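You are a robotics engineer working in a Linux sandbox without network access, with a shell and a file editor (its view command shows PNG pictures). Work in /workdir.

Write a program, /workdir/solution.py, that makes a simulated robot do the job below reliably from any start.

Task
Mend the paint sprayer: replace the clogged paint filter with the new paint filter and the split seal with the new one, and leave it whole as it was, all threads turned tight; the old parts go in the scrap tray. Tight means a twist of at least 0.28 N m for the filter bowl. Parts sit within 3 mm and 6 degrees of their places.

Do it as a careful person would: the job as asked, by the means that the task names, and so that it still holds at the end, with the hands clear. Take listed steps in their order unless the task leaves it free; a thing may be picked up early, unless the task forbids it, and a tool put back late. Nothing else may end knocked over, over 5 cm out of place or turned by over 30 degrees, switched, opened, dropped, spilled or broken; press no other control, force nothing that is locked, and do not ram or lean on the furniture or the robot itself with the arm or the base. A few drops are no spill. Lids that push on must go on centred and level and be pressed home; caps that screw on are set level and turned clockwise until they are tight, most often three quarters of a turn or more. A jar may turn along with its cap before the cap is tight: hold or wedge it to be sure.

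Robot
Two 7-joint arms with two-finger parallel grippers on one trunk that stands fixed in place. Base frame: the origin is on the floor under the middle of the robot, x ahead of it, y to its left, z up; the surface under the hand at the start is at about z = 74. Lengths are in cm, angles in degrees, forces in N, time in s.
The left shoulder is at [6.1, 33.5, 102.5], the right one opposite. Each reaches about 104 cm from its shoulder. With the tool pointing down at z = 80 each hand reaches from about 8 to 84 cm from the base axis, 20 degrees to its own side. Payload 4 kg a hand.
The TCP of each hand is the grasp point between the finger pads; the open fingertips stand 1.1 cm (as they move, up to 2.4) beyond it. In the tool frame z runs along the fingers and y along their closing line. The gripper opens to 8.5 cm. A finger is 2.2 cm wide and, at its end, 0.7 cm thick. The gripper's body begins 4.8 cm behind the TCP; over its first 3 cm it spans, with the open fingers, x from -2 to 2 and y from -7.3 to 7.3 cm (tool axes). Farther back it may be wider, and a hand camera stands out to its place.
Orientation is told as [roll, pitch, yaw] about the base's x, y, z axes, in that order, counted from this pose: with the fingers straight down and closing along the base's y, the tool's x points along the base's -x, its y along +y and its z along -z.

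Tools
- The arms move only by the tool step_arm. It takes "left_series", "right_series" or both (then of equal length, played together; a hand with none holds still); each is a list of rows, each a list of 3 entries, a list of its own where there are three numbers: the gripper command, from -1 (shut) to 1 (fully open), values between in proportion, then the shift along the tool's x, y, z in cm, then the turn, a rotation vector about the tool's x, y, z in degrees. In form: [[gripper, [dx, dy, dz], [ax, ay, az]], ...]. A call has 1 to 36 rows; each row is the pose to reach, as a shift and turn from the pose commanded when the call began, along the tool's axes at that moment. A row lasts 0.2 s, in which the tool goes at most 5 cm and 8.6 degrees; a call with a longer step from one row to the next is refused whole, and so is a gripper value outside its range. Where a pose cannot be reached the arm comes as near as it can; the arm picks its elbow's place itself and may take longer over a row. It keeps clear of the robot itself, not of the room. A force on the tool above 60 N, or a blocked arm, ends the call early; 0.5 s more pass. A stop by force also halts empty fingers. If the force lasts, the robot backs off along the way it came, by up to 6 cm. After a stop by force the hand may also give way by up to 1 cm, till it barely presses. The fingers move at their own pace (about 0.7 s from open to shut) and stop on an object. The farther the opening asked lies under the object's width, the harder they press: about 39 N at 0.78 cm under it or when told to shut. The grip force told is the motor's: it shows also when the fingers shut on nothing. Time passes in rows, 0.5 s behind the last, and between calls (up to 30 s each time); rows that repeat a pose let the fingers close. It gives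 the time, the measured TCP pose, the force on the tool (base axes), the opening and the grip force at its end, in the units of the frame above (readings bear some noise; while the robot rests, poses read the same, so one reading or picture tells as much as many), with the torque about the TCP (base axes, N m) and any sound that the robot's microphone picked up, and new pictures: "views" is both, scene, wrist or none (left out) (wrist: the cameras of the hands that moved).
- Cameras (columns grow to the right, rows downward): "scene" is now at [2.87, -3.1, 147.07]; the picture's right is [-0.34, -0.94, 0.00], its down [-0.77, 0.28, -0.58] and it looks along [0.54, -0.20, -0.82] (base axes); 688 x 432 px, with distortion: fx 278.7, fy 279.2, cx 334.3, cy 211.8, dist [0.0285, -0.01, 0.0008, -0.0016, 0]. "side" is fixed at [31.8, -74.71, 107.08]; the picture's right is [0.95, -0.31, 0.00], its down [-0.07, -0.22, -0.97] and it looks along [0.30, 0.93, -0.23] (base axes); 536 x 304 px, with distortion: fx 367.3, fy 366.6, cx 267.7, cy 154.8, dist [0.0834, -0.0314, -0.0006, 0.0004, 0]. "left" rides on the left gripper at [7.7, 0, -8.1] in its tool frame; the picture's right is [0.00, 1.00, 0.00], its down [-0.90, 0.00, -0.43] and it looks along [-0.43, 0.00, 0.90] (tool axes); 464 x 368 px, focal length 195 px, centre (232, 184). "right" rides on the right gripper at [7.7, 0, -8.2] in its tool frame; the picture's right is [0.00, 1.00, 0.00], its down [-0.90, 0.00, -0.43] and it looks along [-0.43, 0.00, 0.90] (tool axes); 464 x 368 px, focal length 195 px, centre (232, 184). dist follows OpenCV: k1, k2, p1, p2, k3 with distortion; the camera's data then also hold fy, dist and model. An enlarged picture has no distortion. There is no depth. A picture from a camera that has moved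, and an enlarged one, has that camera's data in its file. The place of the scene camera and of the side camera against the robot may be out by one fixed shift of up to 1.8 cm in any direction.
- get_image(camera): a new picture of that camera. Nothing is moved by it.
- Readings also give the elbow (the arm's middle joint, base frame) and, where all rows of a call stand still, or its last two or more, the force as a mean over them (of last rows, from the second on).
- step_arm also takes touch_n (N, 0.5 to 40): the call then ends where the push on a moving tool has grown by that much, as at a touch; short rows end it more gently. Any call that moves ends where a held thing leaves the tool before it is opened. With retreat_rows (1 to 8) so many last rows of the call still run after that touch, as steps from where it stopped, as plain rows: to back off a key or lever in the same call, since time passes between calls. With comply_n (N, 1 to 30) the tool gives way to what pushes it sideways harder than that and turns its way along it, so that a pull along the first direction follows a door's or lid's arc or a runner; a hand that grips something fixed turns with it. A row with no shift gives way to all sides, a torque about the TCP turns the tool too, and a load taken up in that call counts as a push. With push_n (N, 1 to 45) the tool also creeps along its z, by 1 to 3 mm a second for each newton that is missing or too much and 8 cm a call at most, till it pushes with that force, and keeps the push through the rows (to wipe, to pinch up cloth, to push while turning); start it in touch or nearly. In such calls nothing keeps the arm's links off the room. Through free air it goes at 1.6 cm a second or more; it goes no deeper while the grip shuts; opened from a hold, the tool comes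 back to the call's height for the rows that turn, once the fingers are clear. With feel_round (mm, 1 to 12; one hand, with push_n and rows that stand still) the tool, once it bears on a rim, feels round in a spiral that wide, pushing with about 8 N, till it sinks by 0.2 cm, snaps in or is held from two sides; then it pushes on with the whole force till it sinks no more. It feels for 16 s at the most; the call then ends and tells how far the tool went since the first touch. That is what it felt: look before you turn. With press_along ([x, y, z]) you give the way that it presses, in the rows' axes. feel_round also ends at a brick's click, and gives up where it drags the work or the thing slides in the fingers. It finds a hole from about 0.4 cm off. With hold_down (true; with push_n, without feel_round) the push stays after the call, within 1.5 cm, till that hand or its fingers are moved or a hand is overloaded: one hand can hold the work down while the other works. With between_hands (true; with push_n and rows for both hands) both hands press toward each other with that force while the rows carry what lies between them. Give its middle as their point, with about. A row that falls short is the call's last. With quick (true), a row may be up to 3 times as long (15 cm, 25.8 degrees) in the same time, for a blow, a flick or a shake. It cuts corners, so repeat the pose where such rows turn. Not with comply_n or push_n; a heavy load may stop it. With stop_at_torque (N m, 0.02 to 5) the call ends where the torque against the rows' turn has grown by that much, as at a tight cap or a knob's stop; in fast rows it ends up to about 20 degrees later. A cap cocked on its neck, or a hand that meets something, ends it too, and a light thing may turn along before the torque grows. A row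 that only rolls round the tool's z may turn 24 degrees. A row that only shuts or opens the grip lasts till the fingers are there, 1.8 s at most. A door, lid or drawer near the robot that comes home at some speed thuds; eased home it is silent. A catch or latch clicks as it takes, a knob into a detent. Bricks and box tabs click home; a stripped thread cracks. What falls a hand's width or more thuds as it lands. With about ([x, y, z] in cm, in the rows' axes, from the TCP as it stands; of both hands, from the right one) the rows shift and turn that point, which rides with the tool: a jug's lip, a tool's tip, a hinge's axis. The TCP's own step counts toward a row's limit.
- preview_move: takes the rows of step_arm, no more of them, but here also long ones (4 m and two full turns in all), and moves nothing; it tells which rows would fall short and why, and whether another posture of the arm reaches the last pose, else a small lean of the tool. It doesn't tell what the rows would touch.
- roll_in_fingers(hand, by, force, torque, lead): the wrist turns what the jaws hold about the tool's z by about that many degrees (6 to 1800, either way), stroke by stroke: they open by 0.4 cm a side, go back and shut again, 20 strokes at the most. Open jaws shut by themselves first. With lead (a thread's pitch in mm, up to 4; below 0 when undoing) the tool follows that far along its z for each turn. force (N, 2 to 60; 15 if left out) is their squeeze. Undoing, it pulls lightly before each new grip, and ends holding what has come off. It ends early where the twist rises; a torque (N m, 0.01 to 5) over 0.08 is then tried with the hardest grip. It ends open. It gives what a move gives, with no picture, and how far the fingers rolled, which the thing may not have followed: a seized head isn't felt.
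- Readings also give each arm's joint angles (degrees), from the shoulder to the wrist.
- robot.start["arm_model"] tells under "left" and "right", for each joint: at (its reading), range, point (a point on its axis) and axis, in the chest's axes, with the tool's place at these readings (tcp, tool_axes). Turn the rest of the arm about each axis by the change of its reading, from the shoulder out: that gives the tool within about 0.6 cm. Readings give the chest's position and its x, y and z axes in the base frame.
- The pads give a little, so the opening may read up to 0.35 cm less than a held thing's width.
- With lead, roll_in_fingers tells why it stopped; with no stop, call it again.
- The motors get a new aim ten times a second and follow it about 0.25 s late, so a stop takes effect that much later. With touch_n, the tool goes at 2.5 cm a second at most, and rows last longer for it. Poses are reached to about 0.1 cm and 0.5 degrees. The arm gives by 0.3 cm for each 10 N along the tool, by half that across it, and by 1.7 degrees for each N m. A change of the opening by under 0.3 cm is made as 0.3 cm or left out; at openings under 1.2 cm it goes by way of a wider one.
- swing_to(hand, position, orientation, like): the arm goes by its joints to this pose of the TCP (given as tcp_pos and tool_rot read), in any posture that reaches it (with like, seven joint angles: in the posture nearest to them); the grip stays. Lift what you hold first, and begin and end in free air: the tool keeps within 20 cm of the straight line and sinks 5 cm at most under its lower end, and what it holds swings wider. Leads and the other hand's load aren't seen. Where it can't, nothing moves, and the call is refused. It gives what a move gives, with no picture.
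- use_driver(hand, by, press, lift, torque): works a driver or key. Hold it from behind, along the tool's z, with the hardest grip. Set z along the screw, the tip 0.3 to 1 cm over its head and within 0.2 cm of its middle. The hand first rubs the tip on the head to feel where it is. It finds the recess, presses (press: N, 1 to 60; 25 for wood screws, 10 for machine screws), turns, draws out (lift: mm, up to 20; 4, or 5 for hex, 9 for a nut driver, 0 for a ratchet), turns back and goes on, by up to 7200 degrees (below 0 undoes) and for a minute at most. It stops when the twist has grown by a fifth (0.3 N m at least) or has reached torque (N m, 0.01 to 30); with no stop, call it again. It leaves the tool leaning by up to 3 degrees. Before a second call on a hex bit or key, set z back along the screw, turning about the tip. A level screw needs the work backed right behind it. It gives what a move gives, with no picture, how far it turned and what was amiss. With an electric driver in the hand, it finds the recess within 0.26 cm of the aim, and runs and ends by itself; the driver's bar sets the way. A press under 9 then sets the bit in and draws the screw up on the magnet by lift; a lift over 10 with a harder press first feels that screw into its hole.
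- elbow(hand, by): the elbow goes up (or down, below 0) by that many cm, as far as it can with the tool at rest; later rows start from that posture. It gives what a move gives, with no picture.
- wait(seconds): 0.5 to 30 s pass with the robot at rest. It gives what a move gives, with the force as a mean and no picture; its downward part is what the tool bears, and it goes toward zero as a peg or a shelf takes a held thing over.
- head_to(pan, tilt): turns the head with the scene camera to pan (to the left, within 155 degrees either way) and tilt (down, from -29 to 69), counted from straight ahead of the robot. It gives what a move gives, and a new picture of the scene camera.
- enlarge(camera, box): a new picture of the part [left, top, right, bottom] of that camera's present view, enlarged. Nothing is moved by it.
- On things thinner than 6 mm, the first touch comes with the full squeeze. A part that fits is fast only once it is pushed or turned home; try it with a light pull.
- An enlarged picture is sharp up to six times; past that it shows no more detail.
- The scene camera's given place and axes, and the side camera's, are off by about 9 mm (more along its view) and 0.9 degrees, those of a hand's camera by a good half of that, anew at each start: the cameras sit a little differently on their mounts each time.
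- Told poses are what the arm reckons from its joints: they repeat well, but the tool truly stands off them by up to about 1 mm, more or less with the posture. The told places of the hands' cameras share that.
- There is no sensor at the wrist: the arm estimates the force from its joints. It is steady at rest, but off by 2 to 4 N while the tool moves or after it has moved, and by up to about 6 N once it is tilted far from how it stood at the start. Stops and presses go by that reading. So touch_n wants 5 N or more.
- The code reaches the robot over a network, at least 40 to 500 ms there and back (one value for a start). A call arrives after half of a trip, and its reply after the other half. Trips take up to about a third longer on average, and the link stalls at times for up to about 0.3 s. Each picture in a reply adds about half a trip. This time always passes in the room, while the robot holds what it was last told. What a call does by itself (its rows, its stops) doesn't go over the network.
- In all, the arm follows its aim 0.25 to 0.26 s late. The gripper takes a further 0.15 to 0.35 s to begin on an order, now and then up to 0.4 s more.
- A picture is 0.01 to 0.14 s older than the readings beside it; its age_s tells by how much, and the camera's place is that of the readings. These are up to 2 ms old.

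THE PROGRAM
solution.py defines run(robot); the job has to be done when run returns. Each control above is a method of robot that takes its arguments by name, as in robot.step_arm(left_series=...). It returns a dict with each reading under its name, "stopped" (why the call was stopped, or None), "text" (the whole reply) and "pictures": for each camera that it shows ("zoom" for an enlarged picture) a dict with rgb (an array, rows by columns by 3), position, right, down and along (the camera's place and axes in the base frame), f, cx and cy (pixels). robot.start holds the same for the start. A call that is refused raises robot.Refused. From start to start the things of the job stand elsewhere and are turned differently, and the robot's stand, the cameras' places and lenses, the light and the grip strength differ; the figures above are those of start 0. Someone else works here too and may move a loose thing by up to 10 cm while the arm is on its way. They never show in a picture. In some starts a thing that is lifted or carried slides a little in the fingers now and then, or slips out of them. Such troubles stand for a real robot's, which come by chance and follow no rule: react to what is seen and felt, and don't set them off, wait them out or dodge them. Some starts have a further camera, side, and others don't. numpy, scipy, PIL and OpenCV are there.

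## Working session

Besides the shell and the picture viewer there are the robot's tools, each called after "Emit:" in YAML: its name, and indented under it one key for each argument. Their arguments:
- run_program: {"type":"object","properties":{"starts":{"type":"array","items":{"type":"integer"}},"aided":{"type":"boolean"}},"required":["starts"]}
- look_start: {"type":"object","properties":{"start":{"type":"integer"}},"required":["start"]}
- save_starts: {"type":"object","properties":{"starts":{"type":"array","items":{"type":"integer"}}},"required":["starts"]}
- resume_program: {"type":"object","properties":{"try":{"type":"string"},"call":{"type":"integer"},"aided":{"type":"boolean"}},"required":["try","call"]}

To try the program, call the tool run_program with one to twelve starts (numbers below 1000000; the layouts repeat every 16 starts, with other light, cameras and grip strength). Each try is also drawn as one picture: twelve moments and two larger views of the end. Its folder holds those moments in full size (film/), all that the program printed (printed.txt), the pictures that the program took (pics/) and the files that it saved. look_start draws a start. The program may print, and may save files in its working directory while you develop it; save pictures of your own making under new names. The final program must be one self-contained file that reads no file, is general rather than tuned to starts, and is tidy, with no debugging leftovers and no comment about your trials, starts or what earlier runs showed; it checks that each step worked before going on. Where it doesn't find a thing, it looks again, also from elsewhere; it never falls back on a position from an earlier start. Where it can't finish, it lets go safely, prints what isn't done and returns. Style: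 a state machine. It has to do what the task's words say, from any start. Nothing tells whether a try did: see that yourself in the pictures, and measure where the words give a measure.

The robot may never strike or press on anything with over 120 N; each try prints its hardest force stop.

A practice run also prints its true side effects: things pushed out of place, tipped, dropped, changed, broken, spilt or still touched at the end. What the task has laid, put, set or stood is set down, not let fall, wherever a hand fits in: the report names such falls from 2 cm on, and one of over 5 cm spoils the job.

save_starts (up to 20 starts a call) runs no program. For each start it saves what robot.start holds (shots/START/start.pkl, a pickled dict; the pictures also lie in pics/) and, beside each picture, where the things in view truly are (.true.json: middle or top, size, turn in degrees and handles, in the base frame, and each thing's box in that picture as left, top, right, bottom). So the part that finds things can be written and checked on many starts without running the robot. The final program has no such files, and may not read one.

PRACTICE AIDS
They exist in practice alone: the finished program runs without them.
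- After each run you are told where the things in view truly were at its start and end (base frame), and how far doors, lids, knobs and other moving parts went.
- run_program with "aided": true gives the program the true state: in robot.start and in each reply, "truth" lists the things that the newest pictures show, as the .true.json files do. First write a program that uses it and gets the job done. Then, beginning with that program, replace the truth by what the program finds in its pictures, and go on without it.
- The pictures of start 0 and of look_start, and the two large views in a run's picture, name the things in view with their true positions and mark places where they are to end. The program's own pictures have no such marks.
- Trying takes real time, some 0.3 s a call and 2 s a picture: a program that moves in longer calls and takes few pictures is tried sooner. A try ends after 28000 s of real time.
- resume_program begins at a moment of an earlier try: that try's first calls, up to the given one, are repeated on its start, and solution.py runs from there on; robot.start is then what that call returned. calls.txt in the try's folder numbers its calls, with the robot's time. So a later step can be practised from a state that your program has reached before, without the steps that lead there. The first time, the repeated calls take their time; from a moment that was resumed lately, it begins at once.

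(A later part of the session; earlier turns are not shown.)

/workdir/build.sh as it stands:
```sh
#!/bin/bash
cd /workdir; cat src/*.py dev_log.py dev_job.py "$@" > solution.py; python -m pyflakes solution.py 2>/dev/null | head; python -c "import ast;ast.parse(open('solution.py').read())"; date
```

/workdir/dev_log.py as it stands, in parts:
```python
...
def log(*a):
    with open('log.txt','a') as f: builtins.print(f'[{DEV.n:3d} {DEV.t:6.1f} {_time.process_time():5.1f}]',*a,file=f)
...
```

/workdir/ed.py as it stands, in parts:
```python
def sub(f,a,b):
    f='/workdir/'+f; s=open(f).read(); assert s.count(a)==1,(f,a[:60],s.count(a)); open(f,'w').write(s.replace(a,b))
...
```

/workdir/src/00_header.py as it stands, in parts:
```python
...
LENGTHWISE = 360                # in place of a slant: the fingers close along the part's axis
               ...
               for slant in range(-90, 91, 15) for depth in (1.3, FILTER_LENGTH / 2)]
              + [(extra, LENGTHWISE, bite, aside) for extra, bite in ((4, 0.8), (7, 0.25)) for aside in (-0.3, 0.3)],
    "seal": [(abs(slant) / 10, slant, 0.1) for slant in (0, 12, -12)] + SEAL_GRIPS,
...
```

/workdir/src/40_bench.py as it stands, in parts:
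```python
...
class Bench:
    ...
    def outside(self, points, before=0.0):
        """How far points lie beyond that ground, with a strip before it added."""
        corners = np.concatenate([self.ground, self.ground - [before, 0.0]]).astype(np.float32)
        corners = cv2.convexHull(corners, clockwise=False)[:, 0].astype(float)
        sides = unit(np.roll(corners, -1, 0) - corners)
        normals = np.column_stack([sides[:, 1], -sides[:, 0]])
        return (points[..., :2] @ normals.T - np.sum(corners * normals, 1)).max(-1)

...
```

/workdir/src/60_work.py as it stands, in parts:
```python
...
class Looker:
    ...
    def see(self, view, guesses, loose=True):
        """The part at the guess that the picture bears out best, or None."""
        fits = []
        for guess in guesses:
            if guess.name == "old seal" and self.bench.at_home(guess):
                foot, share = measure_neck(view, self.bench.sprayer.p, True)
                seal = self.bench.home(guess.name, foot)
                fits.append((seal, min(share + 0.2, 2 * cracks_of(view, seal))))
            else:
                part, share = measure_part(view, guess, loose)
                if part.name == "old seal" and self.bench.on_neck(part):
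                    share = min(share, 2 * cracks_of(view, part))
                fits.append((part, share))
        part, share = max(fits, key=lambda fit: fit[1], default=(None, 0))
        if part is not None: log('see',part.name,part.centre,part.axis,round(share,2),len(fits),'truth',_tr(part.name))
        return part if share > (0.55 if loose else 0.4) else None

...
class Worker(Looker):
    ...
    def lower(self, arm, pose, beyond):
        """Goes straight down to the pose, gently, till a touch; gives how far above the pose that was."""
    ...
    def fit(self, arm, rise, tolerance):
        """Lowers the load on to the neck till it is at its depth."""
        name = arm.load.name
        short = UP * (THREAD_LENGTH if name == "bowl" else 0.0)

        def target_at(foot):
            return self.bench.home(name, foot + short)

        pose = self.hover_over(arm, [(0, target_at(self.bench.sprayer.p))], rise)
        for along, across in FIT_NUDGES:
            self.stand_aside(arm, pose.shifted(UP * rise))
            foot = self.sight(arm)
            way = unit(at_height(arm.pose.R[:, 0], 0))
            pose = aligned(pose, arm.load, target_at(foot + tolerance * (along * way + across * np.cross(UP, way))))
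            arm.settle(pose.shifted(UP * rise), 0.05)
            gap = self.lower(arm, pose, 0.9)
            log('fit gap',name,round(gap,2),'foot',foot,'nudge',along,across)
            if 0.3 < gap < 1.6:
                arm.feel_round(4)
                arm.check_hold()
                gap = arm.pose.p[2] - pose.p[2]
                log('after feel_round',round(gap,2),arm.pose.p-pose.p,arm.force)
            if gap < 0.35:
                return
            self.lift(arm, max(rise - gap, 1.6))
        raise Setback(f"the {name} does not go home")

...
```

```bash
cd /workdir && cat src/50_find.py
```

```text
# ---------------------------------------------------------------- spotting the parts

def level_map(view, image, centre, half, step):
    """The image laid out on the level of centre, with the place of each cell and whether it shows."""
    ticks = np.arange(-half, half + step / 2, step)
    places = centre + np.stack(np.meshgrid(ticks, ticks, [0.0], indexing="ij"), -1)[:, :, 0]
    pixels = view.project(places)
    return sample(image, pixels), places, view.inside(pixels)


def spot_shape(view, layer, near, half, step, zones, headings=(0,)):
    """The (place, heading)s within half of near at which a level shape stands out, the best first.

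    zones(x, y) gives the shape piece by piece: a mask of its inside, then masks of what lies beside it."""
    image, places, shown = level_map(view, view.layer(layer), near, half + 3, step)
    ticks = np.arange(-28, 29) * step
    grid = np.stack(np.meshgrid(ticks, ticks, [0.0], indexing="ij"), -1)[:, :, 0]

    def mean_over(mask):
        return cv2.filter2D(image, -1, (mask / mask.sum()).astype(np.float32))

    scores = []
    for heading in headings:
        local = grid @ turn(UP * heading)
        steps = [mean_over(inside) - np.max([mean_over(mask) for mask in beside], axis=0)
                 for inside, *beside in zones(local[..., 0], local[..., 1])]
        scores.append(np.sort(steps, axis=0)[1:5].mean(0) * shown)
    score, best = np.max(scores, axis=0), np.array(headings)[np.argmax(scores, axis=0)]
    peak = (score >= cv2.dilate(score, np.ones((21, 21)))) & (score > LEAST_CONTRAST[layer])
    order = np.argsort(-score[peak])[:4]
    return list(zip(places[peak][order], best[peak][order]))


def ring_zones(x, y):
    radius, sector = np.hypot(x, y), np.floor(np.arctan2(y, x) / np.pi * 4) % 8
    return [[(radius > low) & (radius < high) & (sector == k) for low, high in ((1.55, 2.0), (0.6, 1.2), (2.35, 2.8))]
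            for k in range(8)]


def bore_zones(x, y):
    radius, sector = np.hypot(x, y), np.floor(np.arctan2(y, x) / np.pi * 4) % 8
    return [[(radius > FILTER_BORE + 0.1) & (radius < FILTER_RADIUS - 0.1) & (sector == k), radius < FILTER_BORE - 0.15]
            for k in range(8)]


def bar_zones(length, width):
    def zones(x, y):
        along, across = np.abs(x) - length / 2, np.abs(y) - width / 2
        core, third = (along < -0.2) & (across < -0.2), np.floor(3 * x / length + 1.5)
        sides = [[core & (third == k), (third == k) & (across > 0.5) & (across < 1.2) & (y * side > 0)]
                 for k in range(3) for side in (1, -1)]
        return sides + [[core & (third == k), (across < -0.2) & (along > 0.6) & (along < 1.4) & (x * (k - 1) > 0)]
                        for k in (0, 2)]
    return zones


def spot_rings(view, name, near, half):
    """Guesses for a seal that lies level, its middle at the height of near."""
    spots = spot_shape(view, PART_LAYERS[name], near + UP * SEAL_THICKNESS / 2, half, 0.16, ring_zones)
    return [seal_at(name, at_height(place, near[2])) for place, _ in spots]


def spot_new_filter(view):
    """Guesses for the new filter, standing or lying, from the blue patches of its caps."""
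    patches = [patch for patch in view.patches("blue")[:5]
               if len(patch) > 0.25 * view.scale_at(view.on_level(patch[0], BENCH_Z)) ** 2]
    guesses = []
    for patch in patches:
        middle = cv2.minEnclosingCircle(cv2.convexHull(patch.astype(np.float32))[:, 0])[0]
        top = view.on_level(middle, BENCH_Z + FILTER_LENGTH)
        guesses.append(filter_at("new filter", top - UP * (FILTER_LENGTH - FILTER_CAP) / 2))
    for one, other in itertools.combinations(patches, 2):
        a, b = (view.on_level(patch.mean(0), BENCH_Z + FILTER_RADIUS + 0.3) for patch in (one, other))
        if abs(flat_distance(a, b) - (FILTER_LENGTH - FILTER_CAP)) < 1.2:
            guesses.append(filter_at("new filter", at_height((a + b) / 2, BENCH_Z + FILTER_RADIUS), b - a))
    return guesses


def shows_blue(view, part):
    """Whether a cap of the new filter shows along a part."""
    line = part.centre + np.linspace(-0.6, 0.6, 20)[:, None] * part.length * part.axis
    return sample(view.layer("blue"), view.project(line)).max() > 0.15


def spot_standing_bowl(view, near, half):
    """Guesses for the bowl standing on the level of near: from its round cap, and upside down from its mouth."""
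    return [bowl_at(find_disc(view, near + UP * BOWL_LENGTH, rims, half, 0.25)[0] - UP * BOWL_LENGTH / 2, axis)
            for rims, axis in ((CAP_RIMS[:2], UP), (MOUTH_RIMS, -UP))]


def spot_lying_bowl(view, near, half):
    """Guesses for the bowl lying on the bench, from its pale tube."""
    spots = spot_shape(view, "pale", at_height(near, BENCH_Z + BOWL_LYING), half, 0.25,
                       bar_zones(BOWL_LENGTH - CAP_LENGTH, 2 * TUBE_RADIUS), range(0, 180, 12))
    return [max((bowl_at(place + shift * way, way) for shift in np.arange(-2.4, 4.0, 0.3)),
                key=lambda bowl: shading_of(view, bowl))
            for place, heading in spots for way in (turn(UP * heading)[:, 0], -turn(UP * heading)[:, 0])]


def spot_leaning_bowl(view, near, half):
    """Guesses for the bowl with one end on the bench, from its outline at each lean."""
    grid, found = level_grid(half, 0.5), []
    for lean in np.radians(np.arange(15, 180, 15)):
        height = BENCH_Z + BOWL_LYING * np.sin(lean) + BOWL_LENGTH / 2 * abs(np.cos(lean))
        for out in rim(np.zeros(3), UP, 1.0, int(24 * np.sin(lean)))[1]:
            bowl = bowl_at(at_height(near, height), out * np.sin(lean) + UP * np.cos(lean))
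            shifts = grid[(np.abs(unit(view.pose.p - bowl.centre - grid) @ bowl.axis) < 0.82)
                          & (cap_contrast(view, bowl, (0.9,), (3.4, 4.5, 5.6, 6.7), grid) > 0.3)]
            if len(shifts):
                scores = match_edge(view, flank_edge(view.pose.p - shifts.mean(0), bowl), shifts, 0.15)
                found.append((scores.max(), bowl.placed(bowl.centre + shifts[scores.argmax()], bowl.axis)))
    return [fit_part([view], bowl, flank_edge, [1.0, 1.0, 0.3, 10.0, 10.0], (0.9, 0.6))[0]
            for _, bowl in sorted(found, key=lambda entry: -entry[0])[:10]]


def spot_part(view, name, near, half):
    """Guesses for a part that has come to rest on the bench within half of near."""
    if name == "new filter":
        return spot_new_filter(view)
    if name == "old filter":
        spots = spot_shape(view, "pale", at_height(near, BENCH_Z + 1.5), half, 0.25,
                           bar_zones(FILTER_LENGTH, 2 * FILTER_RADIUS), range(0, 180, 12))
        tops = spot_shape(view, "pale", at_height(near, BENCH_Z + FILTER_LENGTH), half, 0.12, bore_zones)
        lying = [filter_at(name, place, turn(UP * heading)[:, 0]) for place, heading in spots]
        return ([part for part in lying if not shows_blue(view, part)]
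                + [filter_at(name, top - UP * FILTER_LENGTH / 2) for top, _ in tops[:2]])
    if name == "bowl":
        return [bowl for spot in (spot_standing_bowl, spot_lying_bowl, spot_leaning_bowl)
                for bowl in spot(view, at_height(near, BENCH_Z), half)]
    return spot_rings(view, name, at_height(near, BENCH_Z + 0.6), half)


# ---------------------------------------------------------------- measuring the parts

def ring_edge(eye, seal):
    return cylinder_edge(eye, seal.centre, seal.axis, SEAL_RADIUS, SEAL_OUTLINE, side_count=1)


def caps_edge(eye, part):
    """The edges of the new filter's two coloured caps."""
    parts = []
    for end in (1, -1):
        axis = end * part.axis
        inner = part.end(end) - axis * FILTER_CAP
        radius = FILTER_RADIUS if (eye - inner) @ axis > 0 else MESH_RADIUS
        points, tangents, out, _ = circle_edge(inner, axis, radius, 48)
        parts.append((points, tangents, 0.2 * out - axis, np.sum(unit(eye - points) * out, 1) > 0.1))
        points, tangents, out, shown = cylinder_edge(eye, part.end(end) - axis * (FILTER_CAP + FILTER_BEVEL) / 2, axis,
                                                     FILTER_RADIUS, FILTER_CAP - FILTER_BEVEL, 48, 5)
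        parts.append((points, tangents, out, shown & ((points - part.end(end)) @ axis > 0.02 - FILTER_CAP)))
    return join_edges(parts)


def rod_edge(eye, part):
    """The outline of the old filter."""
    return cylinder_edge(eye, part.centre, part.axis, FILTER_RADIUS - 0.02, FILTER_LENGTH - FILTER_BEVEL, 40, 24)


def bowl_edge(eye, bowl, rims):
    """These rims of the bowl, as an eye above its cap sees them."""
    parts = []
    for radius, depth in rims:
        points, tangents, out, _ = circle_edge(bowl.end(1) - depth * bowl.axis, bowl.axis, radius, 60)
        sight = unit(eye - points)
        rise, facing = sight @ bowl.axis, np.sum(sight * out, 1)
        if depth < 1.0:
            shown = (depth == 0) | (facing + rise > 0.1)
        else:
            shown = (facing > 0.03) & (radius + facing / rise * (depth - 1.8) > CAP_RADIUS - 0.05)
        parts.append((points, tangents, out, shown))
    return join_edges(parts)


def flank_edge(eye, bowl):
    """The edges of the bowl as an eye at its side sees them."""
    parts = []
    for radius, start, end in BOWL_STEPS:
        middle = bowl.end(1) - bowl.axis * (start + end) / 2
        parts.append(side_edges(eye, middle, bowl.axis, radius, end - start, int(3 * (end - start))))
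        for sign in (1, -1) if radius > TUBE_RADIUS else ():
            points, tangents, out, _ = circle_edge(middle + sign * bowl.axis * (end - start) / 2, bowl.axis, radius, 40)
            parts.append((points, tangents, out + sign * bowl.axis, np.sum(unit(eye - points) * out, 1) > 0.2))
    return join_edges(parts)


def whole_edge(eye, bowl):
    """The edges of the bowl that an eye sees, on whichever side it is."""
    steps = [Cylinder("bowl", bowl.end(1) - bowl.axis * (start + end) / 2, bowl.axis, radius, end - start)
             for radius, start, end in BOWL_STEPS]
    rims = CAP_RIMS + COLLAR_RIMS + tuple((radius, BOWL_LENGTH) for radius, _ in MOUTH_RIMS)
    points, tangents, out, shown = join_edges(
        [side_edges(eye, step.centre, step.axis, step.radius, step.length, int(3 * step.length)) for step in steps]
        + [circle_edge(bowl.end(1) - depth * bowl.axis, bowl.axis, radius, 40) for radius, depth in set(rims)])
    cores = [Cylinder("bowl", step.centre, step.axis, step.radius - 0.1, step.length - 0.1) for step in steps]
    return points, tangents, out, shown & in_sight(eye, points, cores)


def measure_swing(view, load):
    """The bowl in the tool's frame, swung down as far as the picture shows."""
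    def match(swung):
        points, tangents, out, shown = whole_edge(view.pose.p, swung.carried(view.tool))
        return match_edge(view, (points, tangents, out, shown & view.sees(points)), level_grid(0.2, 0.2), 0.12).max()

    return max((swung for swung in swings(load, range(-120, 121, 3))
                if (swung.centre - load.centre) @ view.tool.R[2] < 0.3), key=match)


def outline_for(part):
    return {"new filter": caps_edge, "old filter": rod_edge, "bowl": flank_edge}.get(part.name, ring_edge)


def measure_bowl(view, bowl, half, rise, tilt):
    """The bowl fitted near a guess, and the share of its rims that show.

    Its top is sought within half to the sides and rise in height; tilt is how far its axis may stray."""
    frame = frame_about(bowl.axis)

    def bowl_of(x):
        axis = turn(frame[:, :2] @ x[3:]) @ bowl.axis
        return bowl_at(x[:3] - axis * BOWL_LENGTH / 2, axis)

    def cap_of(x, _=None):
        return bowl_edge(view.pose.p, bowl_of(x), CAP_RIMS)

    def whole_of(x, _=None):
        return bowl_edge(view.pose.p, bowl_of(x), CAP_RIMS + COLLAR_RIMS)

    numbers, spread = np.array([*bowl.end(1), 0, 0]), [half, half, rise, tilt, tilt]
    points, tangents, out, shown = cap_of(numbers)
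    shifts = level_grid(half + rise, 0.08) @ frame.T
    numbers[:3] += shifts[match_edge(view, (points, tangents, out, shown & view.sees(points)), shifts, 0.06).argmax()]
    numbers, _ = fit_edges([view], "colour", cap_of, numbers, spread, (0.15, 0.1, 0.06))
    if tilt >= 1:
        leans = [np.array([*numbers[:3], *lean[:2]]) for lean in level_grid(tilt, 1.0)]
        numbers = max(leans, key=lambda x: match_edge(view, whole_of(x), np.zeros((1, 3)), 0.08)[0])
    numbers, shares = fit_edges([view], "colour", whole_of, numbers, spread, (0.12, 0.06))
    return bowl_of(numbers), shares[0]


def cap_contrast(view, bowl, cap_depths, tube_depths, shifts):
    """From the side, how much darker the cap is than the tube, with the bowl moved by each of the shifts."""
    top, out = bowl.end(1), rim(bowl.centre, bowl.axis, 1.0, 36)[1]
    out = out[np.argsort(out @ (top - view.pose.p))[:9]]
    bands = ([top - depth * bowl.axis + radius * out for depth in depths]
             for radius, depths in ((CAP_RADIUS, cap_depths), (TUBE_RADIUS, tube_depths)))
    cap, tube = (sample(view.layer("dark"), view.project(shifts[:, None, None] + band)) for band in bands)
    return 1.5 * np.median(cap.min(1) - tube.max(1) - tube.std(1), axis=1)


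def shading_of(view, bowl):
    """How well the shades suit the bowl: a dark cap on a pale tube, an even face, or a pale rim round its mouth."""
    def shades(end, *radii):
        points = np.concatenate([rim(bowl.end(end), bowl.axis, radius, 16)[0] for radius in radii])
        return sample(view.layer("dark"), view.project(points))[view.sees(points)]

    if bowl.axis[2] < -0.999:
        inside, edge = shades(-1, 0.8, 1.4), shades(-1, 2.42)
        return np.median(inside) - np.percentile(edge, 75) if len(inside) and len(edge) else 0
    if angle_between(view.pose.p - bowl.end(1), bowl.axis) >= 50:
        return cap_contrast(view, bowl, (0.6, 1.0, 1.4), np.arange(2.5, 7.1, 0.5), np.zeros((1, 3)))[0]
    face = shades(1, 0.6, 1.2, 1.8)
    return 1 - 2 * np.ptp(np.percentile(face, (10, 90))) if len(face) else 0


def cracks_of(view, seal):
    """How clearly the three pale cracks of the old seal show; one of them may be hidden."""
    face = rim(seal.end(1), seal.axis, SEAL_RADIUS - 0.25, 120)[0]
    shade = sample(view.layer("pale"), view.project(face))
    ridge = shade - np.maximum(np.roll(shade, 4), np.roll(shade, -4))
    ridge = np.max([np.roll(ridge, k) for k in (-1, 0, 1)], axis=0)
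    return np.sort(ridge.reshape(3, -1), axis=0)[1].max()


def fit_part(views, part, edge_of, spread, reaches):
    """A part fitted near a guess, and the share of its edges that show.

    spread is for its place (x, y, z), its lean and its swing to the side."""
    lean = unit(np.cross(UP, part.axis + [1e-6, 0, 0]))
    pivots = np.column_stack([lean, np.cross(part.axis, lean)])

    def part_of(x):
        return part.placed(x[:3], turn(pivots @ x[3:]) @ part.axis)

    numbers, shares = fit_edges(views, PART_LAYERS[part.name], lambda x, view: edge_of(view.pose.p, part_of(x)),
                                [*part.centre, 0, 0], spread, reaches)
    return part_of(numbers), shares.mean()


def measure_part(view, part, loose):
    """The part as it shows near a guess, and the share of its edges that show.

    Unless loose, the guess's height and lean are trusted."""
    upright = part.axis[2] > 0.5
    if part.name == "bowl" and part.axis[2] < -0.999:
        mouth, score = find_disc(view, part.end(-1), MOUTH_RIMS, 0.6, 0.06)
        return part.placed(mouth - UP * BOWL_LENGTH / 2, -UP), score
    if part.name == "bowl" and angle_between(view.pose.p - part.end(1), part.axis) < 60:
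        fits = [measure_bowl(view, part, 0.7, 0.1, 0.01)]
        fits += [measure_bowl(view, part.placed(part.centre + UP * rise, part.axis), 0.4, 0.25, 6.0)
                 for rise in ((-0.8, -0.4, 0.0, 0.4) if loose else ())]
        return max(fits, key=lambda fit: fit[1])
    edge_of = outline_for(part)
    if part.name == "bowl" and loose:
        part, _ = fit_part([view], part, edge_of, [1.0, 1.0, 0.05, 0.4, 10.0], (1.2, 0.8))
    reaches = (0.6, 0.3, 0.15, 0.08, 0.05)
    fits = [fit_part([view], part, edge_of, [0.6, 0.6, rise, lean, lean if upright else 8.0], reaches)
            for rise, lean in ([(0.6, 8.0), (0.6, 0.4)] if loose else [(0.05, 0.4)])]
    if part.name == "old filter" and upright:
        top, score = find_disc(view, part.end(1), ((FILTER_RADIUS, 0), (FILTER_BORE, 0)), 0.6, 0.06)
        if score > 0.6:
            return part.placed(top - part.axis * FILTER_LENGTH / 2, part.axis), score
    return max(fits, key=lambda fit: fit[1])
```

```bash
cd /workdir && cat ed.py && python - <<'E'
from ed import sub
sub('src/60_work.py','''            gap = self.lower(arm, pose, 0.9)
            log('fit gap\'''','''            first = gap = self.lower(arm, pose, 0.9)
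            log('fit gap\'''')
sub('src/60_work.py','''            if gap < 0.35:
                return''','''            if gap < 0.35 or gap < 0.55 < first - gap:
                return''')
sub('src/60_work.py','''        """Lowers the load on to the neck till it is at its depth."""''','''        """Lowers the load on to the neck till it is at its depth, or has sunk from the neck's top to very near it."""''')
sub('src/60_work.py','''        """The part at the guess that the picture bears out best, or None."""''','''        """The part at the guess that the picture bears out best, or None; far afield it has to show more clearly."""''')
sub('src/60_work.py','''        part, share = max(fits, key=lambda fit: fit[1], default=(None, 0))
''','''        if not fits:
            return None
        part, share = max(fits, key=lambda fit: fit[1])
''')
sub('src/60_work.py','''        return part if share > (0.55 if loose else 0.4) else None''','''        least = 0.55 + np.clip(0.01 * (self.bench.outside(part.centre) - 15), 0, 0.15) if loose else 0.4
        return part if share > least else None''')
sub('src/00_header.py','''              + [(extra, LENGTHWISE, bite, aside) for extra, bite in ((4, 0.8), (7, 0.25)) for aside in (-0.3, 0.3)],''',
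'''              + [(extra + 5 * abs(aside), LENGTHWISE, bite, aside)
                 for extra, bite in ((4, 0.8), (7, 0.25)) for aside in (-0.3, 0, 0.3)],''')
E
diff -r src_bak_067 src | tail -40; cp -r src src_bak_070; ./build.sh
```

```text
def sub(f,a,b):
    f='/workdir/'+f; s=open(f).read(); assert s.count(a)==1,(f,a[:60],s.count(a)); open(f,'w').write(s.replace(a,b))
def between(f,a,b,new):
    """replace from the start of a up to (not including) b"""
    f='/workdir/'+f; s=open(f).read(); assert s.count(a)==1,(f,a,s.count(a)); i=s.index(a); j=len(s) if b is None else s.index(b,i+len(a)); open(f,'w').write(s[:i]+new+s[j:])
>         arm.go(subdivided(self.planner.climb(arm, arm.pose, body_of(arm.opening, arm.load), height)))
> 
56c60
<         """The part at the guess that the picture bears out best, or None."""
---
>         """The part at the guess that the picture bears out best, or None; far afield it has to show more clearly."""
68c72,74
<         part, share = max(fits, key=lambda fit: fit[1], default=(None, 0))
---
>         if not fits:
>             return None
>         part, share = max(fits, key=lambda fit: fit[1])
70c76,77
<         return part if share > (0.55 if loose else 0.4) else None
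---
>         least = 0.55 + np.clip(0.01 * (self.bench.outside(part.centre) - 15), 0, 0.15) if loose else 0.4
>         return part if share > least else None
102c109,110
<                 part = self.see(close, [guess] + self.guesses(close, name))
---
>                 part = self.see(close, [guess] + [other for other in self.guesses(close, name)
>                                                   if flat_distance(other.centre, guess.centre) < guess.length + 1])
194a203
>         self.rise_clear(arm)
239c248
<         arm.go(subdivided(self.planner.climb(arm, arm.pose, body_of(arm.opening, before), BENCH_Z + HOVER)))
---
>         self.rise_clear(arm, BENCH_Z + HOVER)
312c321
<         """Lowers the load on to the neck till it is at its depth."""
---
>         """Lowers the load on to the neck till it is at its depth, or has sunk from the neck's top to very near it."""
326c335
<             gap = self.lower(arm, pose, 0.9)
---
>             first = gap = self.lower(arm, pose, 0.9)
333c342
<             if gap < 0.35:
---
>             if gap < 0.35 or gap < 0.55 < first - gap:
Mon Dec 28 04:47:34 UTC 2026
```

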